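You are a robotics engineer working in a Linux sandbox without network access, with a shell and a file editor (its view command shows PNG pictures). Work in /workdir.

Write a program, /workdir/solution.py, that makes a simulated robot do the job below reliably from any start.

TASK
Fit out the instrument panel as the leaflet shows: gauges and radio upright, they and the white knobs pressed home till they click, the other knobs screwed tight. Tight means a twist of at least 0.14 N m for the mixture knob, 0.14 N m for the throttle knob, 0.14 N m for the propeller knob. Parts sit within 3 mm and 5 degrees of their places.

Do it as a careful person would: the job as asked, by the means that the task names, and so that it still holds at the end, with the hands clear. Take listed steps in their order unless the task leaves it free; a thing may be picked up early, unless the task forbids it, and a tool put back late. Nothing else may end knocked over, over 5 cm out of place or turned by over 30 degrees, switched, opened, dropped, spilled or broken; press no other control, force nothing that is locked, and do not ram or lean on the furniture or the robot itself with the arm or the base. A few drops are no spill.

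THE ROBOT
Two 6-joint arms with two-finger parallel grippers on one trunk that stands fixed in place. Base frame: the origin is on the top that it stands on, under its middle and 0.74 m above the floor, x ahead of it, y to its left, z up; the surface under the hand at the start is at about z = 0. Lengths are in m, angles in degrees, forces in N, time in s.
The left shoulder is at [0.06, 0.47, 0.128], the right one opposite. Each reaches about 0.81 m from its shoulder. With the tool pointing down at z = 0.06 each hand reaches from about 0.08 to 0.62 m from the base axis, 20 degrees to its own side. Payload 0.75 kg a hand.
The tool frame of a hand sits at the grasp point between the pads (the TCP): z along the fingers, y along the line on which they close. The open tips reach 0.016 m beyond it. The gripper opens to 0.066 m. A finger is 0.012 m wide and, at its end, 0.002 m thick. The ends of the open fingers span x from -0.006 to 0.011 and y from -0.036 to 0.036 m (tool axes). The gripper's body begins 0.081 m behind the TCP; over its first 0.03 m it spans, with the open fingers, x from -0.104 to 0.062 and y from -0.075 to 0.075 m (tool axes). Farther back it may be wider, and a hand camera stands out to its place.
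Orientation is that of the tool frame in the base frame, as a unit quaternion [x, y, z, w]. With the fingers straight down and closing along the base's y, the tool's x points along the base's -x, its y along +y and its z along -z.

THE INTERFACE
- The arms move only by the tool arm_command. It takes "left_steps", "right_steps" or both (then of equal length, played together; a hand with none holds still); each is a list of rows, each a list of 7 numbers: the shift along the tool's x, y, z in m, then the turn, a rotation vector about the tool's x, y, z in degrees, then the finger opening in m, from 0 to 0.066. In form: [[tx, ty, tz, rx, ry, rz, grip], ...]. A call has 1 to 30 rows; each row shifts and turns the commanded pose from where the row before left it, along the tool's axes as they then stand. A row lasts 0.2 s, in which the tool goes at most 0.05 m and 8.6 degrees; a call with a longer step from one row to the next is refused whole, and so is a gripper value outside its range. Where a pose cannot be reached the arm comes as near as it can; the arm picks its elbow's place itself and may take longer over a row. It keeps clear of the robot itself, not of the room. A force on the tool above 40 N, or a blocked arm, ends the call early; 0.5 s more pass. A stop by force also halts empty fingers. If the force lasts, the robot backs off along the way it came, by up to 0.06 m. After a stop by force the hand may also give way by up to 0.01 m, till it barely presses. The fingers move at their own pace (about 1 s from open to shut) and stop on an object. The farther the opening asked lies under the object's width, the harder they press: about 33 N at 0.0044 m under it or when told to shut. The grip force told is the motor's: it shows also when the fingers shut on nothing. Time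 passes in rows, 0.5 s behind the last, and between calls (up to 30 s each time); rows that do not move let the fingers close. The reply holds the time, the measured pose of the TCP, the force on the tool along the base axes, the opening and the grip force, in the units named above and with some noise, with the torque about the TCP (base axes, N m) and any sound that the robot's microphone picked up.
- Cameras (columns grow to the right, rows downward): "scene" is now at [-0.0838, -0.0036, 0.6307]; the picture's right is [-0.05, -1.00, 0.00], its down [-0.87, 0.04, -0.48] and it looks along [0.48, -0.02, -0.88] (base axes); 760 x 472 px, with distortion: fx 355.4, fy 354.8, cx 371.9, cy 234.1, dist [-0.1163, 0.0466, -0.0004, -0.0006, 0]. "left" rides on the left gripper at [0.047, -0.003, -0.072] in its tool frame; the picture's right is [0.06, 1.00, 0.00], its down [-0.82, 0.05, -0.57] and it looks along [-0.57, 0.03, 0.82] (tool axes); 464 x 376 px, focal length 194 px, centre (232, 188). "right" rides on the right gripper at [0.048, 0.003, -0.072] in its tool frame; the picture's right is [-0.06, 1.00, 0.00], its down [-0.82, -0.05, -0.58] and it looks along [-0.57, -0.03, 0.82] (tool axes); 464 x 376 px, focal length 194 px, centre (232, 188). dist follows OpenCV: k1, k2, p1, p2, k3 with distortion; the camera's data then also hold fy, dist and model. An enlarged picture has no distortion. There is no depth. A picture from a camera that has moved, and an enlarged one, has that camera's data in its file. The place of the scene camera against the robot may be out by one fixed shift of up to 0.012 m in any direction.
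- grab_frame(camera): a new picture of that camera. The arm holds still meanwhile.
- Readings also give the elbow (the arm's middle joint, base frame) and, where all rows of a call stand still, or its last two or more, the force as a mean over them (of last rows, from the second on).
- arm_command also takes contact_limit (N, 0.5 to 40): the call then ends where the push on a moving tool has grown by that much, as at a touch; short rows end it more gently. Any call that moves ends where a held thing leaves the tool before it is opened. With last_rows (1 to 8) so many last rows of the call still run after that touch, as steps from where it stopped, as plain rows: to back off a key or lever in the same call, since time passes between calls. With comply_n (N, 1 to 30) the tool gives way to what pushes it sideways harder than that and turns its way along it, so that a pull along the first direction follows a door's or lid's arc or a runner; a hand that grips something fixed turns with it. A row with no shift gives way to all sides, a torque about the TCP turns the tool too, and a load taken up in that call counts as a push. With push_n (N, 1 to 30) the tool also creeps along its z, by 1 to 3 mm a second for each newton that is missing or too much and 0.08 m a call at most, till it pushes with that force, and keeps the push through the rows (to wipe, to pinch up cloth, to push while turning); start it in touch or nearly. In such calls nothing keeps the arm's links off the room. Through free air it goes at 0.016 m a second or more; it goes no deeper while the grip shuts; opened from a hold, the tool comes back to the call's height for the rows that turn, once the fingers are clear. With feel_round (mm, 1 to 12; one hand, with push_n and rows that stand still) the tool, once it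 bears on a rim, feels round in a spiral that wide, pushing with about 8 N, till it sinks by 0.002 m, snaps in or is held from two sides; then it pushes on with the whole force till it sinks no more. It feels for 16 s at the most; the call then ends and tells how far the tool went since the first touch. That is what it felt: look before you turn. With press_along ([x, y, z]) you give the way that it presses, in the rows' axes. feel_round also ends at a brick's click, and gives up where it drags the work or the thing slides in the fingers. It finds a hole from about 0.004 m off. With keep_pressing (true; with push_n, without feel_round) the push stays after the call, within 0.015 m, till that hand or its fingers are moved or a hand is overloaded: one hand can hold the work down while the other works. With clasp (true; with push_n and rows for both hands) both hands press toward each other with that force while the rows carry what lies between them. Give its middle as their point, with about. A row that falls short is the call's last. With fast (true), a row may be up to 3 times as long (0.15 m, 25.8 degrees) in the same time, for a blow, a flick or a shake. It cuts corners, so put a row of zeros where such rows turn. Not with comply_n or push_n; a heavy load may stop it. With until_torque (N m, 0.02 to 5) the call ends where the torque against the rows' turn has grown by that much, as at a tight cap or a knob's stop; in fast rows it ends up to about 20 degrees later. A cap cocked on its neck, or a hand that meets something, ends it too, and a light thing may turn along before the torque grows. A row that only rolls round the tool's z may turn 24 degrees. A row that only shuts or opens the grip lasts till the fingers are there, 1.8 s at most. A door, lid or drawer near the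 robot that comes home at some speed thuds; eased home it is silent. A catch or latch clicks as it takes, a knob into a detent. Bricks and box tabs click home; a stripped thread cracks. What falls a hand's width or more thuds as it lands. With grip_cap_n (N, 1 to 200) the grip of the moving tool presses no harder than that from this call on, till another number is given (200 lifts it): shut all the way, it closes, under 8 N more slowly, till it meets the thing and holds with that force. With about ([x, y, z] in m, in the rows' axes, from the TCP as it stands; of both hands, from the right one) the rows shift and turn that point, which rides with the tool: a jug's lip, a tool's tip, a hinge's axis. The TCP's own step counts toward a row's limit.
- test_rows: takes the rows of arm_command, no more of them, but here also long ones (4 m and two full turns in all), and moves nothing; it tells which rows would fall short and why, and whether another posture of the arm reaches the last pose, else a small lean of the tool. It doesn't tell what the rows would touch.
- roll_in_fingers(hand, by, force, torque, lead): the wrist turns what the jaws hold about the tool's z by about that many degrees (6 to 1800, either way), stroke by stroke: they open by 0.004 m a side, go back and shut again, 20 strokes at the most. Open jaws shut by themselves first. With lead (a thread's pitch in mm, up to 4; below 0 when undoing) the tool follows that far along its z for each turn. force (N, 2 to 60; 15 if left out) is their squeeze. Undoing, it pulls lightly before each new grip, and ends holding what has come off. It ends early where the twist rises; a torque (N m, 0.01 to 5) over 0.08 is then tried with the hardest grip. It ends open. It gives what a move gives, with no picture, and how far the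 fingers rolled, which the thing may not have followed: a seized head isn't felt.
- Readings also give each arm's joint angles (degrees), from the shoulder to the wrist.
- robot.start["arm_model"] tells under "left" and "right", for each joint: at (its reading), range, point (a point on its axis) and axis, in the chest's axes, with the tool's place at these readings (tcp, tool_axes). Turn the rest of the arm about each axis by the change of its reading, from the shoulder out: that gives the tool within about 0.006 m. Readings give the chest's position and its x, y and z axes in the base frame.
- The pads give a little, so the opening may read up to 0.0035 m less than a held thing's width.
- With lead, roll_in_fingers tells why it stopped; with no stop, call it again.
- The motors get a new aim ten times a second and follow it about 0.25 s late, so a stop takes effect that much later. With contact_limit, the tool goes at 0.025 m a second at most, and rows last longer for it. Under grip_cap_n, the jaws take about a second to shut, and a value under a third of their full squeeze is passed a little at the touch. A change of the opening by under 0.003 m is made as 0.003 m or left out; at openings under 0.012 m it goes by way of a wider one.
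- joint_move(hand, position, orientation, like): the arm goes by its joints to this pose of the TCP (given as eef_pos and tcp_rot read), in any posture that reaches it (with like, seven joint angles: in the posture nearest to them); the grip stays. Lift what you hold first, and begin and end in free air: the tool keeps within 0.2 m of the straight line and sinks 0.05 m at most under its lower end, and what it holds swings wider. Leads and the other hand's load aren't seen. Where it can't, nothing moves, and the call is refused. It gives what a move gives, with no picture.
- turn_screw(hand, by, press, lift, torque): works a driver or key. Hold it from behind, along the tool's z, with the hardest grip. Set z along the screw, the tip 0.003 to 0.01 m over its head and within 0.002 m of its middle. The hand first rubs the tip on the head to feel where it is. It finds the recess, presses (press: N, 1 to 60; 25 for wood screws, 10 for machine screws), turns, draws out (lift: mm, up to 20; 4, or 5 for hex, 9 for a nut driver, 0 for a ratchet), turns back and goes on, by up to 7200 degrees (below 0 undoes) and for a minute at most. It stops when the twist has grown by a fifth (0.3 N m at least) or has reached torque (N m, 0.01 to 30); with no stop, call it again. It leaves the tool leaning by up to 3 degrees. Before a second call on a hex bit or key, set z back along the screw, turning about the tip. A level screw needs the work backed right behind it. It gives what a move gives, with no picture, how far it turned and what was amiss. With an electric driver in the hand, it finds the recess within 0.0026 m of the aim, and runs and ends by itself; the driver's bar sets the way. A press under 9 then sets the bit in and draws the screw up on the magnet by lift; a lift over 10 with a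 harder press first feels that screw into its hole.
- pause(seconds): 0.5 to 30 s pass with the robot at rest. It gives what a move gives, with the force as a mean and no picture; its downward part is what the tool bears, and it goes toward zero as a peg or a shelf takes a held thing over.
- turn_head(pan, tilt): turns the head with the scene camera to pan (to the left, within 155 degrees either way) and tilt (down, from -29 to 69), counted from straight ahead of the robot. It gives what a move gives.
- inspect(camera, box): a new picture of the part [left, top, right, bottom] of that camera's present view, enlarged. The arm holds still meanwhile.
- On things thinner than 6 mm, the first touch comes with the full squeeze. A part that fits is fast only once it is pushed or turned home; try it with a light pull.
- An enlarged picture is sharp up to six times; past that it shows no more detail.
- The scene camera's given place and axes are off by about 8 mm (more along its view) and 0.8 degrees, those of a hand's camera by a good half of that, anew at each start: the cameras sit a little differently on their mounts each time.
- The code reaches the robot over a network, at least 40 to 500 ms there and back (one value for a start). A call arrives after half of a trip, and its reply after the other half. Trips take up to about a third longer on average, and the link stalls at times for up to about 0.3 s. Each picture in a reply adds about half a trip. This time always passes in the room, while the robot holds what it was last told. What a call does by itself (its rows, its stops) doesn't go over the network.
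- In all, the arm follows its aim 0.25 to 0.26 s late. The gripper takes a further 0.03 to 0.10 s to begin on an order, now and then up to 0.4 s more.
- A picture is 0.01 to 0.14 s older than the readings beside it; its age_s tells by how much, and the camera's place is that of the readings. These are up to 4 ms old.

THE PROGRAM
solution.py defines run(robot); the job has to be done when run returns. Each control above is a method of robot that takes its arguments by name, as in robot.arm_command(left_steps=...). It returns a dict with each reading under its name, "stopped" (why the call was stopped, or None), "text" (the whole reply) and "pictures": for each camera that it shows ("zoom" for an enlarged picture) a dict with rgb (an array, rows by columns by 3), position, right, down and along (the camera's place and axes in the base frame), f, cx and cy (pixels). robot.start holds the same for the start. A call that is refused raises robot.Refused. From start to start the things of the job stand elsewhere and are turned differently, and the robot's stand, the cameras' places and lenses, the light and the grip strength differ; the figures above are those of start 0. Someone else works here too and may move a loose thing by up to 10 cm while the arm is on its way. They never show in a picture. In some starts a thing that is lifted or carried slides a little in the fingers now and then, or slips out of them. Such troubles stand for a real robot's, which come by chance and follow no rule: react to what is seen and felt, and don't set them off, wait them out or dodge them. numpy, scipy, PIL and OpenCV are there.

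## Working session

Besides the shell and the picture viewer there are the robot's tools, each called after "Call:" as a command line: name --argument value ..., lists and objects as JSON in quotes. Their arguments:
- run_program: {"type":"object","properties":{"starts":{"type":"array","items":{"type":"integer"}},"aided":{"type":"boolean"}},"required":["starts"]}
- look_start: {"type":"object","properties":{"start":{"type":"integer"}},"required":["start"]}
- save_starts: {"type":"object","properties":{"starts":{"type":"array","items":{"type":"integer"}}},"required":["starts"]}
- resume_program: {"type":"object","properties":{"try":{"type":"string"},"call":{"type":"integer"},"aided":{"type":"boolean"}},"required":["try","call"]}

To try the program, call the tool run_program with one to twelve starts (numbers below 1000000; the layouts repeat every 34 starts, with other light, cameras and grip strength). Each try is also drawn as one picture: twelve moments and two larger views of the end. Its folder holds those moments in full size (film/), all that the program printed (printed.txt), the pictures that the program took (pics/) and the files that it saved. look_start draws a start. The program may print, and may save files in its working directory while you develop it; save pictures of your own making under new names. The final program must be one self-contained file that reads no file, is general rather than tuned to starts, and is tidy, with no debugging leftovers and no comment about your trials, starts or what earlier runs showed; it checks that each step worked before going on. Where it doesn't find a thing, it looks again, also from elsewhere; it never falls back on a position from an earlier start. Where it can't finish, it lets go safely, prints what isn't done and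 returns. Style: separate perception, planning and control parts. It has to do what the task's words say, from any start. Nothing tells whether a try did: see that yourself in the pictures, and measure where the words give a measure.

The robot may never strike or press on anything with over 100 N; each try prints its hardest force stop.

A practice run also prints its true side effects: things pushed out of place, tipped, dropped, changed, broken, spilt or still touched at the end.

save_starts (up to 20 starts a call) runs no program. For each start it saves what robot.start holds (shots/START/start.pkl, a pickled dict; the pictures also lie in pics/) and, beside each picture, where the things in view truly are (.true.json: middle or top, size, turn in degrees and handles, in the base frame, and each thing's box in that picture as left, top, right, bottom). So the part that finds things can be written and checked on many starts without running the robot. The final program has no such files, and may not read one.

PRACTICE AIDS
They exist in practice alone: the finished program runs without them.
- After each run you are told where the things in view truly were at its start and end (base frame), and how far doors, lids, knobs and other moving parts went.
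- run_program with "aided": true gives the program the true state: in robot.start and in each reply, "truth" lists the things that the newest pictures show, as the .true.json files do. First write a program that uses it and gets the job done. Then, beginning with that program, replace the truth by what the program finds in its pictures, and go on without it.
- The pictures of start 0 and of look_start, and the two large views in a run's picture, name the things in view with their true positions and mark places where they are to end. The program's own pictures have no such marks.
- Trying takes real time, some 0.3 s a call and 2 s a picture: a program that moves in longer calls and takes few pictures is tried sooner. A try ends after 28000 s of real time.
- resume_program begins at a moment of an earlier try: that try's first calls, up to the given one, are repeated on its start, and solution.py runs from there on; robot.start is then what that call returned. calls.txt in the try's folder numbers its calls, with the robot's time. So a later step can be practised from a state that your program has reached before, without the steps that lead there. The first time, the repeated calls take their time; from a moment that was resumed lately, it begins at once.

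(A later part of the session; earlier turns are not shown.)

```bash
cd /workdir; cat src/40_kinematics.py src/45_calibration.py src/50_planning.py
```

```text
# ======================================================================================
# Planning: kinematics, clearance, paths and grasps
# ======================================================================================

class Kinematics:
    """The nominal six-joint arm: joint angles (degrees) to the pose as read, and back."""

    JOINTS = [0, 1, 3, 4, 5, 6]

    def __init__(self, start, hand):
        model = start["arm_model"][hand]
        points = np.array(model["point"])
        upper = points[3] - points[1]
        self.sense = np.sign(model["axis"][0][2])
        self.shoulder = points[1] + start["chest position"]
        self.upper = np.linalg.norm(upper)
        self.fore = np.linalg.norm(points[5] - points[3])
        self.tool = np.linalg.norm(model["tcp"] - points[5])
        forward = np.cross(model["axis"][1], Z)
        self.crank = math.degrees(math.atan2(upper @ forward, upper[2])) - model["at"][1]
        self.limits = np.array(model["range"])[self.JOINTS]

    def chain(self, q):
        """Places of the elbow and the wrist, and the pose of the tool."""
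        waist = turn(Z, self.sense * q[0])
        elbow = self.shoulder + self.upper * (waist @ turn(Y, q[1] + self.crank))[:3, 2]
        forearm = waist @ turn(Y, q[1] + q[2])
        wrist = elbow + self.fore * forearm[:3, 2]
        tool = forearm @ turn(Z, self.sense * q[3]) @ turn(Y, q[4]) @ turn(Z, self.sense * q[5])
        tool[:3, 3] = wrist + self.tool * tool[:3, 2]
        return elbow, wrist, tool

    def forward(self, q):
        return self.chain(q)[2]

    def solve(self, tool):
        """Elbow-up joint angles for a pose; a pose too far away gives the stretched arm."""
        reach = tool[:3, 3] - self.tool * tool[:3, 2] - self.shoulder
        length, a, b = np.linalg.norm(reach), self.upper, self.fore
        waist = math.degrees(math.atan2(reach[1], reach[0]))
        at_shoulder, at_elbow = np.degrees(np.arccos(np.clip(
            [(a * a + length ** 2 - b * b) / (2 * a * length), (a * a + b * b - length ** 2) / (2 * a * b)], -1, 1)))
        shoulder = angle_between(reach, Z) - at_shoulder - self.crank
        elbow = 180 - at_elbow + self.crank
        m = inverse(turn(Z, waist) @ turn(Y, shoulder + elbow)) @ tool
        roll, pitch, twist = np.degrees([math.atan2(m[1, 2], m[0, 2]), math.acos(np.clip(m[2, 2], -1, 1)),
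                                         math.atan2(m[2, 1], -m[2, 0])])
        return np.array([self.sense * waist, shoulder, elbow, self.sense * roll, pitch, self.sense * twist])

    def within_reach(self, tool):
        """The pose, leant about the TCP as far as is needed to keep the elbow bent."""
        outward = tool[:3, 3] - self.shoulder
        length, limit = np.linalg.norm(outward), 0.988 * (self.upper + self.fore)
        allowed = np.clip((length ** 2 + self.tool ** 2 - limit ** 2) / (2 * length * self.tool), -1, 1)
        excess = max(0.0, angle_between(tool[:3, 2], outward) - math.degrees(math.acos(allowed)))
        return swung(tool, turn(unit(np.cross(tool[:3, 2], outward)), excess)[:3, :3] @ tool[:3, 2])

    def bend(self, q):
        return q[2] - self.crank

    def ease(self, q):
        """Degrees that a posture keeps from the joints' ends and from a stretched elbow or wrist."""
        ends = np.minimum(q - self.limits[:, 0], self.limits[:, 1] - q).min() - 3
        return min(ends, 0.6 * (self.bend(q) - 13), q[4] - 15, 100 - abs(q[3]), 120 - abs(q[0]))

    def torques(self, q, force):
        """Joint torques (N m) that make the tool exert a force."""
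        here = self.forward(q)[:3, 3]
        return np.array([(self.forward(q + 0.01 * axis)[:3, 3] - here) @ force for axis in np.eye(6)]) / math.radians(0.01)
class Calibration:
    """How an arm and its camera truly lie against their readings, learnt from views of the panel and the fingertips.

    The errors are six joint offsets, a shift of the arm's foot and a shift and turn of the camera on its mount.
    """

    MOUNTS = {"left": pose((0.0475, -0.0029, -0.0717), (-0.4903, -0.4609, 1.4595)),
              "right": pose((0.0475, 0.0029, -0.0717), (-0.4691, -0.4980, 1.5745))}
    DOUBT = np.array([2.0] * 6 + [0.012, 0.012, 0.003] + [0.004] * 3 + [0.007] * 3)
    SCATTER = np.array([0.0003] * 3 + [0.0012] * 3)

    def __init__(self, kinematics, hand):
        self.kinematics, self.mount = kinematics, self.MOUNTS[hand]
        self.errors = np.zeros(15)
        self.panel_views, self.tip_views = [], []

    def tool(self, q, errors=None):
        errors = self.errors if errors is None else errors
        return pose(errors[6:9]) @ self.kinematics.forward(q + errors[:6])

    def camera_on_tool(self, errors=None):
        errors = self.errors if errors is None else errors
        return self.mount @ pose(errors[9:12], errors[12:])

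    def joints(self, tool):
        return self.kinematics.solve(pose(-self.errors[6:9]) @ tool) - self.errors[:6]

    def lifted(self, tool, height):
        """The pose so much higher, leant if the reach demands it."""
        foot = pose(self.errors[6:9])
        return foot @ self.kinematics.within_reach(inverse(foot) @ shift(z=height) @ tool)

    def weighed(self, sight, fit):
        """A fitted pose in the camera's frame, and the weight that its miss deserves."""
        doubt = np.linalg.inv(fit.information + np.eye(6)) + np.diag(self.SCATTER ** 2)
        return inverse(sight.frame) @ fit.frame, np.linalg.cholesky(np.linalg.inv(doubt)).T

    def learn(self, panel_frame):
        def misses(errors):
            camera = self.camera_on_tool(errors)
            panel = [weight @ six(inverse(self.tool(q, errors) @ camera @ seen) @ panel_frame)
                     for q, seen, weight in self.panel_views]
            tips = [weight @ six(inverse(camera @ seen)) for seen, weight in self.tip_views]
            return np.concatenate(panel + tips + [errors / self.DOUBT])

        self.errors = least_squares(misses, self.errors, x_scale=self.DOUBT, loss="soft_l1", f_scale=3).x
class Bench:
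    """What stands on the table, as far as it is known."""

    # The far strip of the table with the other things on it, and the wall behind it.
    OUT_OF_BOUNDS = [box(0.2, 2, 0, 0.1, x=0.77), box(0.2, 2, 0, 1, x=0.86)]
    # Any loose thing may have been moved, so the hand crosses the table above all of them.
    CLUTTER = box(2, 2, 0, 0.035)

    def __init__(self, shoulders):
        self.panel = Panel()
        self.leaflet = []
        self.parts = kit()
        mast = Solid(turn(Y, -11) @ shift(z=0.3), (0.034, 0.034, 0.3), True)
        self.robot = [post(0.052, 0, 0.075), mast]
        for x, y, _ in shoulders:
            self.robot += [post(0.11, 0, 0.012, x, y), post(0.086, 0, 0.16, x, y), box(0.14, 0.1, 0, 0.08, x - 0.13, y)]

    def set_leaflet(self, foot):
        self.leaflet = [Solid(foot @ turn(Y, 29) @ shift(0.01, 0, 0.155), (0.012, 0.216, 0.158)),
                        box(0.19, 0.43, 0, 0.03, x=0.11).at(foot)]

    def seats(self, part):
        """Whether the part is known to sit in its place, fast or not."""
        if part.frame is None:
            return False
        off = inverse(self.panel.frame @ part.home) @ part.frame
        return (np.linalg.norm(off[:2, 3]) < 0.0035 and -0.005 < off[2, 3] < part.most_proud and lean_of(off) < 5
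                and (len(part.SPINS) > 1 or abs(yaw_of(off)) < 5))

    def solids(self, without=None):
        loose = [solid for part in self.parts if part.frame is not None and part is not without
                 for solid in part.solids()]
        return self.robot + self.panel.solids() + self.leaflet + loose

    def obstacles(self, without=None):
        return self.solids(without) + self.OUT_OF_BOUNDS


def clearance(arm, postures, opening, solids, load=np.zeros((0, 3))):
    """The least room that the gripper, its load and the forearm keep from the solids; fingertips need less."""
    skin = Hand.skin(opening)
    bulk = np.r_[np.minimum(-0.15 * skin[:, 2] - 0.004, 0.008), np.zeros(len(load)), [0.045] * 3, [0.035] * 3]
    clouds = []
    for q in postures:
        tool, (elbow, wrist, _) = arm.calibration.tool(q), arm.kinematics.chain(q)
        clouds.append(np.r_[placed(tool, np.r_[skin, load, [(0, 0, -0.15), (0, 0, -0.2)]]),
                            [wrist + (elbow - wrist) * t for t in (0.2, 0.4, 0.6, 0.8)]])
    clouds = np.array(clouds)
    low, high = clouds.min((0, 1)) - 0.08, clouds.max((0, 1)) + 0.08
    room = min(0.03, (clouds[..., 2] - bulk)[:, bulk > 0].min())
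    for solid in solids:
        if solid.distance(np.clip(solid.frame[:3, 3], low, high)) < max(solid.half):
            room = min(room, (solid.distance(clouds) - bulk).min())
    return room


def raised(arm, q, height):
    """The posture with the tool lifted to at least that height."""
    tool = arm.calibration.tool(q)
    if tool[2, 3] >= height:
        return q
    lifted = arm.calibration.joints(arm.calibration.lifted(tool, height - tool[2, 3]))
    lifted[5] = q[5] + wrapped(lifted[5] - q[5])
    return np.clip(lifted, *(arm.kinematics.limits + (5, -5)).T)


def joint_line(arm, start, end):
    """Postures from start to end, a row apart."""
    knots = [arm.kinematics.forward(q) for q in np.linspace(start, end, 5)]
    distance, angle = np.sum([gap(a, b) for a, b in zip(knots, knots[1:])], 0)
    return list(np.linspace(start, end, 2 + int(max(distance / 0.036, angle / 7.4)))[1:])


def route(arm, goal, opening, solids, load):
    """Postures that lead to the goal: straight if that is free, else over the top; None if there is no way."""
    at_ends = clearance(arm, [arm.q, goal], opening, solids, load)
    best = (max(-0.01, min(0.002, at_ends - 0.002)), None)
    for height in (0.0, 0.13, 0.17, 0.22, 0.3):
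        stops = [arm.q, raised(arm, arm.q, height), raised(arm, goal, height), goal]
        path = [q for a, b in zip(stops, stops[1:]) if np.abs(a - b).max() > 1e-6 for q in joint_line(arm, a, b)]
        path = path or [goal]
        dense = [q for a, b in zip([arm.q, *path], path) for q in ((a + b) / 2, b)]
        room = clearance(arm, dense, opening, solids, load)
        if room > best[0]:
            best = (room, path)
        if room >= min(0.02, at_ends - 0.001):
            break
    return best[1]


def view_pose(arm, target, distance, yaw, tilt):
    """The tool's pose at which its camera has the target in clear view beyond the fingers."""
    tool = turn(Z, yaw) @ FINGERS_DOWN @ turn(Y, tilt)
    camera = tool @ arm.calibration.mount
    tool[:3, 3] = target - distance * unit(camera[:3, 2] - 0.3 * camera[:3, 1]) - camera[:3, 3]
    return tool


def good_view(arms, target, solids):
    """An arm and a tool pose for a steep, open view of a point, or None."""
    views = []
    for arm, yaw, tilt in itertools.product(arms, range(0, 360, 45), (-20, 0, 20, 35)):
        tool = view_pose(arm, target, 0.22, yaw, tilt)
        q, eye = arm.calibration.joints(tool), placed(tool, arm.calibration.mount[:3, 3])
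        if arm.kinematics.ease(q) > 3 and clearance(arm, [q], Hand.OPEN, solids) > 0.02:
            views.append((unit(eye - target)[2], arm, tool))
    return max(views, key=lambda view: view[0])[1:] if views else None


@dataclass
class Leg:
    """One carry: an arm takes the part where it starts and lets go of it at the end, on the table or at home."""
    arm: "Arm"
    grasp: Grasp
    start: np.ndarray
    end: np.ndarray
    ends_home: bool
    merit: float


class Planner:
    """Chooses arm and grasp, and a place to set a part down where no single grasp serves."""

    LIFT = 0.06
    # The room wanted round the hand; the lesser figures eat into its margins, for a part that lies hemmed in.
    ROOMS = (0.003, -0.002, -0.008)
    GOOD = 20

    def __init__(self, bench, arms):
        self.bench, self.arms = bench, arms
        self.failures = []

    def avoid(self, arm, tool):
        """Think less of holds like this one from now on."""
        self.failures.append((arm, tool))

    def dislike(self, arm, tool):
        return 6 * sum(other is arm and np.less(gap(tool, failed), (0.02, 20)).all() for other, failed in self.failures)

    def rate(self, arm, grasp, part, frame, solids, is_home=False, least_room=ROOMS[0]):
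        """How well an arm can hold a part at a pose (0: not at all), and the best of the poses that look like it."""
        options = []
        if np.linalg.norm(frame[:3, 3] - arm.kinematics.shoulder) < 0.76:
            for spin in part.SPINS:
                spun = frame @ turn(Z, spin)
                tool = spun @ grasp.frame
                stops = tool, shift(z=(part.entry + 0.008) * is_home) @ tool, arm.calibration.lifted(tool, self.LIFT)
                postures = [arm.calibration.joints(stop) for stop in stops]
                ease, twist = min(map(arm.kinematics.ease, postures)), arm.kinematics.sense * postures[0][5]
                if ease > 1:
                    dislike = self.dislike(arm, tool) + (part.awkwardness(twist) if is_home else 0.005 * abs(twist))
                    options.append((min(ease, 15) - dislike, postures, spun))
        best = (0.0, frame)
        for ease, postures, spun in sorted(options, key=lambda option: -option[0]):
            if best[0] > max(0, ease + 15.99):
                break
            room = clearance(arm, postures, grasp.opening, solids)
            if room > least_room:
                best = max(best, (max(0.1, ease + 1000 * min(room, 0.016)), spun), key=lambda option: option[0])
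        return best

    def holds(self, part, frame, grasps, solids, **options):
        """The arms and grasps that can hold the part at a pose, each with its merit and the pose as held."""
        rated = [(arm, grasp, *self.rate(arm, grasp, part, frame, solids, **options))
                 for arm in self.arms for grasp in grasps]
        return [hold for hold in rated if hold[2] > 0]

    def best_leg(self, part, holds, end, solids, ends_home=False):
        legs = []
        for arm, grasp, merit, start in holds:
            end_merit, spun = self.rate(arm, grasp, part, end, solids, ends_home)
            if end_merit > 0:
                merit = 0.7 * min(merit, end_merit) + 0.3 * max(merit, end_merit)
                legs.append(Leg(arm, grasp, start, spun, ends_home, merit * (1 - abs(grasp.tilt) / 270)))
        return max(legs, key=lambda leg: leg.merit, default=None)

    def free_places(self, part, frame, rest, solids):
        """Poses on the table with room round the part, those on its way from a pose to its home first."""
        here, home = frame[:3, 3] * (1, 1, 0), (self.bench.panel.frame @ part.home)[:3, 3]
        spots = np.r_[[here], lattice(13, 25, 0.04).reshape(-1, 3) + (0.28, 0, 0)]
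        outline = part.corners(rest) * (1, 1, 0) + 0.012 * Z
        outline = np.r_[outline, (outline + outline.mean(0)) / 2, [outline.mean(0)]]
        for spot in sorted(spots, key=lambda p: np.linalg.norm(p - here) + 0.7 * np.linalg.norm(p - home)):
            for yaw in range(0, 360 // len(part.SPINS), 30):
                points = placed(upright(spot, yaw), outline)
                if all(solid.distance(points).min() > 0.022 for solid in solids):
                    yield upright(spot, yaw) @ rest

    def by_way_of_table(self, part, holds, rest, onward, solids, to_beat=0.0):
        """The best leg to a place on the table from which one of the onward holds can take the part."""
        if not holds or not onward:
            return None
        best, enough = (to_beat, None), min(self.GOOD + 4, 0.7 * max(hold[2] for hold in holds) + 6)
        for count, place in enumerate(self.free_places(part, part.frame, rest, solids)):
            leg = self.best_leg(part, holds, place, solids)
            if leg and leg.merit > best[0]:
                after = self.best_leg(part, onward, place, solids)
                if after and min(leg.merit, after.merit) > best[0]:
                    best = (min(leg.merit, after.merit), leg)
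            if best[1] and best[0] > enough - count / 20 or to_beat and count > 200:
                break
        return best[1]

    def place_for(self, part, arm, grasp, frame):
        """The nearest place at which an arm can set down the part that it holds at a pose, or None."""
        solids = self.bench.obstacles(part)
        for place in self.free_places(part, frame, part.rest(frame), solids):
            merit, spun = self.rate(arm, grasp, part, place, solids)
            if merit > 12:
                return spun
        return None

    def next_leg(self, part):
        """The leg that takes the part home, or one after which that is possible or much easier; else None."""
        solids = self.bench.obstacles(part)
        for room in self.ROOMS:
            holds = self.holds(part, part.frame, part.grasps(part.frame), solids, least_room=room)
            leg = self.leg_from(part, holds, solids)
            if leg:
                return leg
        return None

    def leg_from(self, part, holds, solids):
        home = self.bench.panel.frame @ part.home
        fitting = [grasp for grasp in part.grasps(home) if abs(grasp.tilt) <= part.MOST_TILT]
        at_home = self.holds(part, home, fitting, solids, is_home=True)
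        if lean_of(part.frame) < 45:
            upright_enough = [hold for hold in holds if abs(hold[1].tilt) <= part.MOST_TILT]
            direct = self.best_leg(part, upright_enough, home, solids, True)
            if self.bench.seats(part) or direct and direct.merit > self.GOOD:
                return direct
            to_beat = direct.merit + 4 if direct else 0
            return self.by_way_of_table(part, holds, part.standing, at_home, solids, to_beat) or direct
        righting = [hold for hold in holds if hold[1].rights]
        moving = [hold for hold in holds if not hold[1].rights]
        onward = [(arm, grasp, 100, None) for arm in self.arms for grasp in part.grasps(part.frame) if grasp.rights]
        return (self.by_way_of_table(part, righting, part.standing, at_home, solids)
                or self.by_way_of_table(part, moving, part.rest(part.frame), onward, solids))

    def presser(self, part):
        """The arm and the tool's pose that press best on a fitted part: fingers upright, elbow well bent."""
        solids, face, options = self.bench.obstacles(part), (self.bench.panel.frame @ part.home)[:3, 3], []
        for arm, yaw, tilt in itertools.product(self.arms, range(0, 360, 30), (0, 12, 24)):
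            tool = pinch(face, yaw, tilt, 0).frame
            q = arm.calibration.joints(tool)
            if arm.kinematics.ease(q) > 1 and clearance(arm, [q], 0, solids) > 0:
                merit = min(arm.kinematics.bend(q), 70) - 1.5 * tilt - 0.05 * abs(q[5]) - self.dislike(arm, tool)
                options.append((merit, arm, tool))
        if not options:
            raise Trouble(f"no hand can press on the {part.name}")
        return max(options, key=lambda option: option[0])[1:]
```

```bash
cd /workdir; cat src/60_arm.py src/65_head.py src/70_scout.py
```

```text
# ======================================================================================
# Control: one soft arm
# ======================================================================================

class Trouble(Exception):
    """A step did not go as planned."""


class Arm:
    """Moves one arm in world poses. Friction makes each joint trail its aim, so the aim leads by as much."""

    STIFFNESS = np.radians([43, 265, 227, 10.4, 37, 10.4])
    # For fine moves: how far an aim must turn back before its joint does, and the least turn worth making.
    SLACK = np.array([0.25, 0, 0.6, 0, 0.35, 0.28])
    LEAST_TURN = np.array([0.025, np.inf, 0.12, np.inf, 0.07, 0.35])

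    def __init__(self, robot, hand):
        self.robot, self.hand = robot, hand
        self.kinematics = Kinematics(robot.start, hand)
        self.calibration = Calibration(self.kinematics, hand)
        self.heard = []
        self.note(robot.start)
        mounted = self.kinematics.forward(self.q) @ self.calibration.mount
        self.picture_shift = pose(mounted[:3, 3] - robot.start["pictures"][hand]["position"])
        self.aim = self.q.copy()
        self.grip = Hand.OPEN
        self.way = np.ones(6)
        self.learnt_lead = np.zeros((2, 6))

    def note(self, reply):
        read = pose(reply[self.hand + "_eef_pos"], Rotation.from_quat(reply[self.hand + "_tcp_rot"]).as_rotvec())
        self.q = self.kinematics.solve(read)
        self.opening = reply[self.hand + "_grip_width"]
        self.posture = list(reply[self.hand + "_joint angles"])
        self.stopped = reply.get("stopped")
        self.heard += [str(reply["heard"])] if "heard" in reply else []

    @property
    def tool(self):
        return self.calibration.tool(self.q)

    def solids(self):
        elbow, wrist, tool = self.kinematics.chain(self.q)
        return [rod(0.065, self.kinematics.shoulder, elbow), rod(0.05, elbow, wrist), rod(0.1, wrist, tool[:3, 3])]

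    def look(self, at=None):
        """A picture from the hand's camera; with points to look at, enlarged to them."""
        if at is None:
            picture = self.robot.grab_frame(camera=self.hand)["pictures"][self.hand]
        else:
            whole = Sight(self.robot.start["pictures"][self.hand], self.tool @ self.calibration.camera_on_tool())
            picture = enlarged(self.robot, self.hand, whole, at)
        self.q = self.kinematics.solve(self.picture_shift @ camera_pose(picture) @ inverse(self.calibration.mount))
        tool = self.tool
        fingers = [placed(tool, piece) for piece in Hand.fingers(self.opening)]
        return Sight(picture, tool @ self.calibration.camera_on_tool(), fingers)

    def lead(self, q, way):
        """Degrees by which the aim must lead each joint while it moves the given way."""
        reach = np.linalg.norm((self.kinematics.chain(q)[1] - self.kinematics.shoulder)[:2])
        rising = np.array([0.2, 0.85 - 2.2 * reach, 0.2, 0.15, 0.3, 0.2]) + self.learnt_lead[0]
        falling = np.array([-0.2, 0.15 - 5.6 * reach, -0.7, -0.15, -0.4, -0.25]) + self.learnt_lead[1]
        return np.where(way > 0, rising, falling)

    def reset_aim(self):
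        """Make the robot's aim known again, in free air."""
        aim = self.q + (self.lead(self.q, np.ones(6)) + self.lead(self.q, -np.ones(6))) / 2
        tool = self.kinematics.forward(aim)
        try:
            self.note(self.robot.joint_move(hand=self.hand, position=tool[:3, 3].tolist(), like=self.posture,
                                            orientation=Rotation.from_matrix(tool[:3, :3]).as_quat().tolist()))
            self.aim = aim
        except self.robot.Refused:
            print(f"The {self.hand} arm keeps its old aim")

    def command(self, rows, **options):
        try:
            self.note(self.robot.arm_command(**{self.hand + "_steps": rows}, **options))
        except self.robot.Refused as refusal:
            raise Trouble(f"a move of the {self.hand} arm was refused: {refusal}") from refusal

    def send(self, aims):
        """Run through joint aims, a row each. False if the robot stopped early."""
        rows, before = [], self.kinematics.forward(self.aim)
        for start, end in zip([self.aim, *aims], aims):
            distance, angle = gap(self.kinematics.forward(start), self.kinematics.forward(end))
            for q in np.linspace(start, end, 2 + int(max(distance / 0.046, angle / 8.2)))[1:]:
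                after = self.kinematics.forward(q)
                step = six(inverse(before) @ after)
                rows.append([*step[:3].tolist(), *np.degrees(step[3:]).tolist(), self.grip])
                before = after
        for first in range(0, len(rows), 30):
            self.command(rows[first:first + 30])
            if self.stopped:
                break
        self.aim = self.q.copy() if self.stopped else aims[-1]
        return not self.stopped

    def follow(self, path, retries=3):
        """Move through joint postures, a row each.

        With the elbow nearly straight, its friction alone can read as a force that stops the arm; it then goes on slower.
        """
        aims = []
        for before, q in zip([self.q, *path], path):
            self.way = np.where(np.abs(q - before) > 0.05, np.sign(q - before), self.way)
            aims.append(np.clip(q + self.lead(q, self.way), *(self.kinematics.limits + (2, -2)).T))
        moved = self.way * (path[-1] - self.q) > 1.0
        if not self.send(aims):
            if not retries or self.kinematics.bend(self.q) > 40:
                return False
            rest = path[np.abs(path - self.q).max(1).argmin():]
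            return self.follow([q for a, b in zip([self.q, *rest], rest) for q in ((a + b) / 2, b)], retries - 1)
        surprise = np.clip(self.aim - self.q - self.lead(self.q, self.way), -0.5, 0.5) * moved
        self.learnt_lead[(self.way < 0).astype(int), np.arange(6)] += 0.3 * surprise
        return True

    def glide(self, goal, step=0.02):
        """Move the tool along a straight line."""
        frames = [self.calibration.lifted(frame, 0) for frame in between(self.tool, goal, step)[:-1]] + [goal]
        return self.follow([self.calibration.joints(frame) for frame in frames])

    def nudge(self, goal, point=(0, 0, 0)):
        """Make a short move with the joints that stick least, so that a point of the tool gets to its place."""
        def miss(q):
            tool = self.calibration.tool(q)
            return np.r_[(placed(goal, point) - placed(tool, point)) / (0.0003, 0.0003, 0.001),
                         np.degrees(six(goal @ inverse(tool))[3:]) / (2, 2, 0.3)]

        slopes = np.array([miss(self.q) - miss(self.q + 0.01 * axis) for axis in np.eye(6)]).T / 0.01
        change = np.full(6, 1e3)
        for _ in range(2):
            change = np.linalg.lstsq(slopes * (np.abs(change) > self.LEAST_TURN), miss(self.q), rcond=1e-9)[0]
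        way = np.where(np.abs(change) > 1e-6, np.sign(change), self.way)
        start, self.way = self.aim + self.SLACK * (way - self.way) / 2, way
        aims = np.linspace(start, start + change, 2 + int(gap(self.tool, goal)[0] / 0.004))[1:]
        return self.send([*aims, aims[-1]])

    def settle(self, goal, tolerance=0.001, tries=4, point=(0, 0, 0)):
        """Nudge till the point is that near its place, or three times that in height; gives the distance left."""
        for count in range(tries + 1):
            miss = placed(goal, point) - placed(self.tool, point)
            spin = math.degrees(six(goal @ inverse(self.tool))[5])
            if count == tries or np.linalg.norm(miss * (1, 1, 0.35)) < tolerance and abs(spin) < 0.7:
                return np.linalg.norm(miss)
            self.nudge(goal, point)

    def set_grip(self, opening, **options):
        self.grip = float(min(opening, Hand.OPEN))
        self.command([[0.0] * 6 + [self.grip]] * 2, **options)

    def travel(self, goal, solids, load=np.zeros((0, 3))):
        """Move through free air to a pose; load is the corners of what is held, in the tool's frame."""
        path = route(self, self.calibration.joints(goal), max(self.opening, self.grip), solids, load)
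        if path is None:
            raise Trouble(f"the {self.hand} arm has no free way")
        if not self.follow(path):
            raise Trouble(f"the {self.hand} arm was stopped: {self.stopped}")
        if gap(self.tool, goal)[0] > 0.012:
            self.reset_aim()
            self.glide(goal)

    def rise(self, height):
        return self.glide(self.calibration.lifted(self.tool, height))

    def press(self, q, force):
        """Press straight down from a posture with so many newtons."""
        torques = self.kinematics.torques(q, -force * Z)
        self.way = np.where(np.abs(torques) > 0.5, np.sign(torques), self.way)
        self.send([q + self.lead(q, self.way) * (np.abs(torques) > 0.5) + torques / self.STIFFNESS])

    def feel_round(self):
        """Let the robot seek the hole under what the hand holds."""
        self.command([[0.0] * 6 + [self.grip]] * 3, push_n=12, feel_round=4, press_along=(-self.tool[2, :3]).tolist())
        self.aim = self.q.copy()

    def relax(self):
        """Stop pushing against what the tool touches; a stop has done that already."""
        if not self.stopped:
            self.send([self.q + self.lead(self.q, self.way) / 2])

    def twist(self, angle, step=23.0, **options):
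        """Roll the tool about its z until its last joint stands at that angle. False if it stopped early."""
        before, by = self.q, angle - self.kinematics.sense * self.aim[5]
        count = math.ceil(abs(by) / step) or 1
        self.command([[0.0] * 5 + [by / count, self.grip]] * count, **options)
        self.way[5] = math.copysign(1, self.kinematics.sense * by)
        if self.stopped:
            self.aim = np.r_[before[:5], self.q[5]]
            self.way[1:3] = 1
        else:
            self.aim = np.r_[self.aim[:5], self.kinematics.sense * angle]
        return not self.stopped

    @property
    def twist_angle(self):
        return self.kinematics.sense * self.q[5]
class Head:
    """The scene camera, whose pose is put right by the panel's known height and size."""

    def __init__(self, robot):
        self.robot = robot
        self.error = np.eye(4)
        self.whole = None

    def sight(self, picture):
        return Sight(picture, camera_pose(picture) @ self.error)

    def face(self, pan, tilt=58):
        self.robot.turn_head(pan=pan, tilt=tilt)
        self.whole = self.sight(self.robot.grab_frame(camera="scene")["pictures"]["scene"])
        return self.whole

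    def look(self, at):
        return self.sight(enlarged(self.robot, "scene", self.whole, at))

    def level_by(self, panel_frame):
        """Correct the camera so that the panel, as it was seen, lies level at its height; gives that pose."""
        camera = self.whole.frame
        seen = inverse(camera) @ panel_frame
        true_panel = swung(panel_frame, Z)
        true_camera = true_panel @ inverse(seen)
        true_panel[:2, 3] += camera[:2, 3] - true_camera[:2, 3]
        true_panel[2, 3] = Panel.HEIGHT
        self.whole.frame = true_panel @ inverse(seen)
        self.error = self.error @ inverse(camera) @ self.whole.frame
        return true_panel
# ======================================================================================
# Control: looking round, handling the parts, and the job as a whole
# ======================================================================================

class Scout:
    """Takes the cameras where they can see, and keeps the bench's knowledge fresh."""

    PATCHES = [(np.array([x, y, 0.0]), (0.36, 0.5)) for x in (0.12, 0.47) for y in (-0.44, 0, 0.44)]

    def __init__(self, robot, arms, bench):
        self.head, self.arms, self.bench = Head(robot), arms, bench
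        bench.panel.frame = find_panel(self.head.sight(robot.start["pictures"]["scene"]))

    def park(self, but=None):
        for arm in self.arms:
            aside = shift(0.27, math.copysign(0.5, arm.kinematics.shoulder[1]), 0.3) @ FINGERS_DOWN
            if arm is not but and gap(arm.tool, aside)[0] > 0.05:
                arm.travel(aside, self.bench.obstacles() + [Bench.CLUTTER])

    def bring(self, arm, goal):
        """Take an empty hand to a pose, with the other arm out of the way."""
        self.park(but=arm)
        arm.travel(goal, self.bench.obstacles() + [Bench.CLUTTER])

    def find_fixtures(self):
        self.park()
        panel, spread = self.bench.panel, (0.01, 0.01, 0.015, 1, 1, 3)
        for pan in (0, 15, -15):
            whole = self.head.face(pan)
            panel.frame = find_panel(whole)
            fit = panel.measure([self.head.look(panel.solids()[0].corners(0.02))], panel.frame, 0.015, spread)
            if fit.agreeing >= 15:
                panel.frame = self.head.level_by(fit.frame)
                score, foot = find_leaflet(whole)
                if score > 0.3:
                    self.bench.set_leaflet(foot)
                    return
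        raise Trouble("the panel and the leaflet were not both found")

    def calibrate(self, arm):
        """Learn the arm's errors from views of the panel with the wrist in different postures."""
        panel, calibration, shoulder = self.bench.panel, arm.calibration, arm.kinematics.shoulder
        for twist, tilt in ((0, 0), (90, -20), (90, 20), (-90, 20), (-90, -20), (45, 10), (-45, 10), (0, 20)):
            for aside in np.arange(0, 0.2, 0.02):
                target = panel.frame[:3, 3] + math.copysign(aside, shoulder[1]) * Y
                bearing = math.degrees(math.atan2(*(target - shoulder)[1::-1]))
                tool = view_pose(arm, target, 0.19, bearing + twist, tilt)
                q = calibration.joints(tool)
                if arm.kinematics.ease(q) > 9 and clearance(arm, [q], Hand.OPEN, self.bench.obstacles()) > 0.02:
                    with contextlib.suppress(Trouble):
                        self.bring(arm, tool)
                        self.learn_from_view(arm)
                    break
            if len(calibration.panel_views) == 5:
                break
        if len(calibration.panel_views) < 3:
            raise Trouble(f"the {arm.hand} hand's camera does not see the panel")

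    def learn_from_view(self, arm):
        panel, calibration, sight = self.bench.panel, arm.calibration, arm.look()
        fit = panel.measure([sight], panel.frame, 0.03 if calibration.panel_views else 0.05,
                            (0.015, 0.015, 0.008, 3, 3, 3))
        if fit.agreeing >= 8 and fit.share > 0.7:
            sight.clear[:] = 1
            tips = fit_pose([sight], arm.tool, [Hand.tips(arm.opening)], (0.008, 0.003, 0.001), (0.005,) * 3 + (1,) * 3)
            calibration.panel_views.append((arm.q, *calibration.weighed(sight, fit)))
            calibration.tip_views.append(calibration.weighed(sight, tips))
            calibration.learn(panel.frame)

    def survey(self):
        """Find the loose parts anew with the scene camera."""
        self.park()
        self.head.face(0)
        views = [(self.head.look(box(*extent, 0, 0.05).at(pose(centre)).corners()), centre, extent)
                 for centre, extent in self.PATCHES]
        loose = [part for part in self.bench.parts if not self.bench.seats(part)]
        for part in loose:
            part.frame = None
        arms = [solid for arm in self.arms for solid in arm.solids()]
        for part in loose:
            part.frame = find_part(part, views, self.bench.solids() + arms)

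    def search_panel(self, part):
        """Look for a part on the panel, in its place or beside it."""
        panel = self.bench.panel
        sight = self.head.look(panel.solids()[0].corners(0.04))
        others = self.bench.robot + self.bench.leaflet + [solid for arm in self.arms for solid in arm.solids()]
        others += [solid for like in self.bench.parts if isinstance(like, type(part)) and self.bench.seats(like)
                   for solid in like.solids()]
        part.frame = find_part(part, [(sight, panel.frame[:3, 3], (0.3, 0.38))], others, [panel.frame @ part.home])

    def sweep(self, part):
        """Look for a part with the hands' cameras, first where the panel hides the table from the head."""
        panel = self.bench.panel.frame
        behind = [placed(panel, (x, Panel.DEPTH / 2 + 0.03, -Panel.HEIGHT)) for x in (0.11, 0, -0.11)]
        elsewhere = [np.array([x, y, 0]) for y in (-0.56, -0.34, -0.12, 0.12, 0.34, 0.56) for x in (0.1, 0.3, 0.5)]
        for target in behind + elsewhere:
            view = good_view(self.arms, target, self.bench.obstacles())
            if view:
                self.bring(*view)
                sight = view[0].look()
                for missing in self.bench.parts:
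                    if missing.frame is None:
                        missing.frame = find_part(missing, [(sight, target, (0.28, 0.28))], self.bench.solids())
                if part.frame is not None:
                    return
        raise Trouble(f"the {part.name} is nowhere to be seen")

    def locate(self, part):
        if part.frame is None:
            self.survey()
        if part.frame is None:
            self.search_panel(part)
        if part.frame is None:
            self.sweep(part)

    def panel_seen_by(self, arm, load=()):
        """The panel's pose as this hand's camera has it from here, which cancels the arm's own error."""
        sight, panel = arm.look(), self.bench.panel
        sight.hide([solid for part in self.bench.parts if part.frame is not None for solid in part.solids()]
                   + list(load))
        return panel.measure([sight], panel.frame, 0.002, (0.001,) * 3 + (0.15,) * 3).frame
```

```bash
cd /workdir; cat src/75_carry.py src/80_job.py
```

```text
class Handling:
    """What one hand does with one part."""

    def __init__(self, part, arm, scout, planner):
        self.part, self.arm, self.scout, self.planner, self.bench = part, arm, scout, planner, scout.bench

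    def measure(self, frames, reach, spread):
        """The part's pose near one of some frames, from an enlarged picture."""
        fit = self.part.best_fit(self.arm.look(self.part.corners(frames[0], 0.004 + reach)), frames, reach, spread)
        if not self.part.is_shown_by(fit):
            raise Trouble(f"the {self.part.name} is not where the hand expects it")
        return fit.frame

    def check_seat(self):
        """See that the part sits in its place; gives the panel's pose as this hand has it."""
        part, panel = self.part, self.scout.panel_seen_by(self.arm)
        part.frame = None
        seen = self.measure([panel @ part.home], 0.005, part.seat_doubt)
        part.frame = self.bench.panel.frame @ inverse(panel) @ seen
        if not self.bench.seats(part):
            raise Trouble(f"the {part.name} does not sit in its place")
        return panel

    def has_clicked(self):
        self.part.fast |= any("snap" in sound or "click" in sound for sound in self.arm.heard)
        return self.part.fast

    def press_till_click(self, forces):
        here = self.arm.q.copy()
        for force in forces:
            if not self.has_clicked():
                self.arm.press(here, force)
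        self.arm.relax()
        return self.has_clicked()


class Pressing(Handling):
    """Pressing a seated part home with the shut fingertips of the hand that stands best for it."""

    def __init__(self, part, scout, planner):
        arm, self.touch = planner.presser(part)
        super().__init__(part, arm, scout, planner)

    def run(self):
        arm, panel = self.arm, self.bench.panel.frame
        self.planner.avoid(arm, self.touch)
        arm.grip = 0.0
        self.scout.bring(arm, arm.calibration.lifted(self.touch, 0.03))
        touch = self.scout.panel_seen_by(arm) @ inverse(panel) @ self.touch
        proud = max(0.0, (self.part.frame - panel @ self.part.home)[2, 3])
        arm.heard.clear()
        arm.glide(shift(z=proud + 0.008) @ touch)
        arm.settle(shift(z=proud + 0.007) @ touch, point=(0, 0, Hand.TIP))
        arm.glide(shift(z=-0.003) @ touch, 0.004)
        clicked = self.press_till_click((17, 25, 33, 41, 48))
        arm.rise(0.05)
        arm.set_grip(0.04)
        arm.reset_aim()
        self.check_seat()
        if not clicked:
            raise Trouble(f"the {self.part.name} does not click home")


class Carry(Handling):
    """One leg with one part, from taking hold of it to letting go."""

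    # Sideways offsets at which a part is offered again when it does not go in.
    OFFSETS = [(0, 0), (0, 0), (0.001, 0), (-0.001, 0), (0, 0.001), (0, -0.001)]

    def __init__(self, part, leg, scout, planner):
        super().__init__(part, leg.arm, scout, planner)
        self.leg, self.grasp = leg, leg.grasp
        self.held = None  # The part's pose in the tool's frame.
        self.on_panel = self.bench.seats(part)
        self.attempt = 0

    def run(self):
        where = self.leg.start
        try:
            if self.on_panel:
                return self.tighten(self.return_to_knob())
            self.pick_up()
            where = self.leg.end
            if not self.leg.ends_home:
                self.put_down(self.leg.end)
            elif isinstance(self.part, ScrewKnob):
                self.tighten(self.offer(self.thread_catches))
            else:
                self.offer(self.snaps_in)
                self.let_go()
                self.check_seat()
        except Trouble:
            self.planner.avoid(self.arm, where @ self.grasp.frame)
            with contextlib.suppress(Trouble):
                self.give_up()
            raise

    def pick_up(self):
        arm, part, grasp = self.arm, self.part, self.grasp
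        self.hover(self.leg.start)
        self.spot(self.leg.start, 0.006, 0.004, 3)
        arm.glide(arm.calibration.lifted(part.frame @ grasp.frame, 0.022))
        self.spot(part.frame, 0.003, 0.0015, 1)
        goal = part.frame @ grasp.frame
        if not arm.glide(goal, 0.01) or all(arm.settle(goal, 0.0008, 3, (0, 0, Hand.TIP)) > 0.004 for _ in range(2)):
            raise Trouble(f"the fingers do not get round the {part.name}")
        self.held, part.frame, part.fast = inverse(arm.tool) @ part.frame, None, False
        arm.set_grip(0)
        self.regauge()
        arm.rise(Planner.LIFT)
        self.regauge()

    def hover(self, frame):
        self.arm.grip = self.grasp.opening
        self.scout.bring(self.arm, self.arm.calibration.lifted(frame @ self.grasp.frame, Planner.LIFT))

    def spot(self, frame, reach, metres, degrees):
        """Measure the part where it lies, and see that the leg still suits it."""
        part = self.part
        try:
            part.frame = self.measure(part.lookalikes(frame), reach, part.doubt(frame, metres, degrees))
        except Trouble:
            part.decoys.append(frame)
            part.frame = None
            raise
        if gap(part.frame, frame)[1] > 45 or self.bench.seats(part):
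            raise Trouble(f"the {part.name} lies otherwise than it seemed")

    def check_grip(self):
        if not -min(0.0052, self.grasp.width / 2) < self.arm.opening - self.grasp.width < 0.004:
            self.held = None
            raise Trouble(f"the fingers do not hold the {self.part.name}")

    def regauge(self):
        """Measure how the part sits in the fingers now; it may have slid, or swung about their closing line."""
        self.check_grip()
        pads = shift(z=Hand.TIP - 0.005)
        swings = [pads @ turn(Y, angle) @ inverse(pads) for angle in (0, 7, -7, 15, -15, 25, -25)]
        frame = self.measure([self.arm.tool @ swing @ self.held for swing in swings], 0.005, self.part.loose_doubt)
        self.held = inverse(self.arm.tool) @ frame

    def tool_for(self, frame, above=0.0):
        """The tool's pose that has the held part at that height over a frame."""
        goal = shift(z=above) @ frame @ inverse(self.held)
        if self.arm.kinematics.ease(self.arm.calibration.joints(goal)) < -4:
            raise Trouble(f"the {self.part.name} has turned too far in the fingers")
        return goal

    def carry_over(self, frame, above):
        solids = self.bench.obstacles(self.part) + [Bench.CLUTTER]
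        self.arm.travel(self.arm.calibration.lifted(self.tool_for(frame), above), solids, self.part.corners(self.held))
        self.regauge()

    def let_go(self):
        arm = self.arm
        self.part.frame, self.held = arm.tool @ self.held, None
        arm.set_grip(self.grasp.opening, grip_cap_n=200)
        arm.rise(Planner.LIFT)
        arm.reset_aim()

    def put_down(self, place):
        self.carry_over(place, 0.05)
        self.arm.glide(self.tool_for(place, 0.008))
        self.regauge()
        self.arm.glide(self.tool_for(place, -0.002), 0.004)
        self.arm.relax()
        self.let_go()
        self.part.frame = place

    def offer(self, goes_on):
        """Offer the part at its place until a test says that it is on; gives its home."""
        self.carry_over(self.leg.end, self.part.entry + 0.02)
        self.arm.heard.clear()
        for self.attempt, offset in enumerate(self.OFFSETS):
            home = self.line_up(offset)
            if goes_on(home):
                self.on_panel = True
                return home
            self.arm.relax()
            self.arm.rise(max(0.0, (home - self.arm.tool @ self.held)[2, 3] + self.part.entry + 0.012))
            self.regauge()
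        raise Trouble(f"the {self.part.name} does not go on")

    def line_up(self, offset):
        """Hold the part just over its hole or shaft; gives its home as seen from here."""
        arm, part = self.arm, self.part
        on_panel = inverse(self.bench.panel.frame) @ self.leg.end
        lead_in = self.dipped(-0.002) @ shift(z=0.003) if isinstance(part, Radio) else np.eye(4)
        if lean_of(self.grasp.frame @ self.held) > part.MOST_PIVOT:
            raise Trouble(f"the {part.name} has swung in the fingers")
        arm.glide(self.tool_for(self.leg.end @ lead_in, part.entry + 0.005), 0.008)
        for _ in range(2):
            home = self.scout.panel_seen_by(arm, part.solids(arm.tool @ self.held)) @ shift(*offset) @ on_panel
            arm.settle(self.tool_for(home @ lead_in, part.entry + 0.004), 0.0005, point=self.foot)
            self.regauge()
            miss = placed(arm.tool, self.foot) - placed(home @ lead_in, -part.height * Z)
            if np.linalg.norm(miss[:2]) < 0.0007:
                break
        return home

    def dipped(self, slide):
        """The radio's pose against its home with one end lower, and slid by so much toward that end.

        The end away from the shoulder goes first, since the arm levels it on the way down.
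        """
        outward = (self.leg.end[:3, 3] - self.arm.kinematics.shoulder) @ self.leg.end[:3, 0]
        end = math.copysign(1, outward) * (-1 if self.attempt % 3 == 2 else 1)
        foot = shift(z=-self.part.height)
        return shift(x=end * slide) @ foot @ turn(Y, 3.5 * end) @ inverse(foot)

    @property
    def foot(self):
        """The middle of the held part's underside, in the tool's frame."""
        return placed(self.held, -self.part.height * Z)

    def lies_below(self, height, home):
        """Whether the held part is upright and less than so high over its home. In touch it is not always seen well."""
        self.check_grip()
        with contextlib.suppress(Trouble):
            self.regauge()
        frame = self.arm.tool @ self.held
        return (frame - home)[2, 3] < height and lean_of(frame) < 6

    def snaps_in(self, home):
        """Lower the part into its hole or onto its shaft, and press it."""
        if not (self.slides_in(home) if isinstance(self.part, Radio) else self.drops_in(home)):
            return False
        if not self.has_clicked():
            self.arm.glide(self.tool_for(home, -0.001), 0.006)
        return self.press_till_click((10, 17, 24)) or self.lies_below(self.part.most_proud, home)

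    def slides_in(self, home):
        """Put the radio's lower end into the slot and slide it up to the slot's end, so that the other end fits."""
        for slide in (-0.002, 0.0025):
            self.arm.nudge(self.tool_for(home @ self.dipped(slide), self.part.entry - 0.002), self.foot)
        return self.sinks(home)

    def drops_in(self, home):
        """Lower the part, and feel round if it lands on the rim."""
        if self.sinks(home):
            return True
        if lean_of(self.arm.tool @ self.held) > 6:
            return False
        self.arm.feel_round()
        return self.sinks(home)

    def sinks(self, home):
        """Whether the part follows the hand down past the rim, stage by stage."""
        for aim, least in self.part.ENTRY_STAGES:
            if (self.arm.tool @ self.held - home)[2, 3] > self.part.entry - least - 0.002:
                self.arm.nudge(self.tool_for(home, self.part.entry - aim), self.foot)
            if not self.lies_below(self.part.entry - least, home):
                return False
        return True

    def thread_catches(self, home):
        """Press the knob on, turn it and try it with a light pull."""
        arm = self.arm
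        arm.nudge(self.tool_for(home, ScrewKnob.THREAD - 0.005), self.foot)
        arm.twist(160, until_torque=0.15)
        arm.glide(shift(z=0.009) @ arm.tool, 0.003)
        return self.lies_below(ScrewKnob.THREAD + 0.004, home)

    def return_to_knob(self):
        """Put the open fingers round a knob that sits on its thread; gives its home."""
        self.hover(self.leg.end)
        home = self.check_seat() @ inverse(self.bench.panel.frame) @ self.leg.end
        if not self.arm.glide(home @ self.grasp.frame, 0.01):
            raise Trouble(f"the fingers do not get round the {self.part.name}")
        return home

    def tighten(self, home):
        """Run the knob down stroke by stroke with a light grip, and end with a slow, firm twist against its stop."""
        arm = self.arm
        arm.relax()
        for _ in range(14):
            self.regrip(home, -160, 15)
            if not self.stroke(160, until_torque=0.12):
                self.regrip(home, min(arm.twist_angle, 120), 200)
                if not self.stroke(arm.twist_angle + 28, 1.0, until_torque=ScrewKnob.TORQUE):
                    self.part.fast = True
                    self.let_go()
                    self.check_seat()
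                    return
        raise Trouble(f"the {self.part.name} does not get tight")

    def stroke(self, *twist, **limit):
        """Twist the held knob. False where its stop ends the twist."""
        finished = self.arm.twist(*twist, **limit)
        self.check_grip()
        if not finished and "torque" not in self.arm.stopped:
            raise Trouble(f"turning the {self.part.name} was stopped: {self.arm.stopped}")
        return finished

    def regrip(self, home, angle, squeeze):
        """Open the fingers, roll them to an angle, centre them on the knob and shut them again."""
        arm = self.arm
        arm.set_grip(self.grasp.width + 0.011)
        arm.twist(angle)
        goal = swung(arm.tool, -Z)
        goal[:3, 3] = placed(home, self.grasp.frame[:3, 3])
        arm.settle(goal, 0.0012, 3)
        arm.set_grip(0, grip_cap_n=squeeze)
        self.held = inverse(arm.tool) @ home
        self.check_grip()

    def give_up(self):
        """After trouble: stand what is carried on the table, and take the hand clear."""
        arm = self.arm
        arm.relax()
        if self.held is not None and not self.on_panel and arm.opening > 0.6 * self.grasp.width:
            return self.put_aside()
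        if arm.opening > 0.003:
            arm.set_grip(max(arm.opening, self.grasp.opening), grip_cap_n=200)
        arm.rise(max(0.0, (0.16 if self.on_panel else 0.12) - arm.tool[2, 3]))
        arm.set_grip(self.grasp.opening, grip_cap_n=200)
        arm.reset_aim()
        if self.on_panel:
            self.check_seat()

    def put_aside(self):
        """Set the part down at the nearest free place, or else where it came from."""
        arm, part = self.arm, self.part
        arm.rise(max(0.0, 0.1 - part.corners(arm.tool @ self.held)[:, 2].min()))
        arm.reset_aim()
        place = self.planner.place_for(part, arm, replace(self.grasp, frame=inverse(self.held)), arm.tool @ self.held)
        goal = self.leg.start @ self.grasp.frame if place is None else place @ inverse(self.held)
        with contextlib.suppress(Trouble):
            arm.travel(arm.calibration.lifted(goal, 0.05), self.bench.obstacles(part), part.corners(self.held))
            arm.glide(shift(z=-0.002) @ goal, 0.008)
            arm.relax()
        self.let_go()
        part.frame = None
class Job:
    STEPS, REPEATS = 16, 4  # The most steps spent on a part, and the most that may end in the same trouble.

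    def __init__(self, robot):
        self.robot = robot
        self.arms = [Arm(robot, hand) for hand in ("left", "right")]
        self.bench = Bench([arm.kinematics.shoulder for arm in self.arms])
        self.scout = Scout(robot, self.arms, self.bench)
        self.planner = Planner(self.bench, self.arms)

    def prepare(self):
        for arm in self.arms:
            arm.reset_aim()
        self.scout.find_fixtures()
        self.scout.survey()
        for arm in self.arms:
            self.scout.calibrate(arm)

    def is_done(self, part):
        return part.fast and self.bench.seats(part)

    def step(self, part):
        """Do the next thing that the part needs."""
        self.scout.locate(part)
        if self.is_done(part):
            return
        if self.bench.seats(part) and not isinstance(part, ScrewKnob):
            return Pressing(part, self.scout, self.planner).run()
        leg = self.planner.next_leg(part)
        if leg is None:
            part.frame = None
            raise Trouble(f"no hand can take the {part.name}")
        Carry(part, leg, self.scout, self.planner).run()

    def fit(self, part):
        """Work on a part until it is fast in its place. Gives what is amiss, or None."""
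        radio = next(other for other in self.bench.parts if isinstance(other, Radio))
        if isinstance(part, PushKnob) and not self.bench.seats(radio):
            return "the radio is not in"
        troubles = ["it does not stay where it is put"]
        for _ in range(self.STEPS):
            try:
                self.step(part)
            except Trouble as trouble:
                troubles.append(str(trouble))
                print("Trouble:", trouble)
            if self.is_done(part):
                return None
            if troubles.count(troubles[-1]) == self.REPEATS:
                break
        return troubles[-1]

    def work(self):
        try:
            self.prepare()
        except Trouble as trouble:
            print("Nothing is done:", trouble)
            return
        for part in self.bench.parts:
            amiss = self.fit(part)
            print(f"Not done: the {part.name}: {amiss}" if amiss else f"Fitted the {part.name}")
        with contextlib.suppress(Trouble):
            self.scout.park()


def run(robot):
    Job(robot).work()
```

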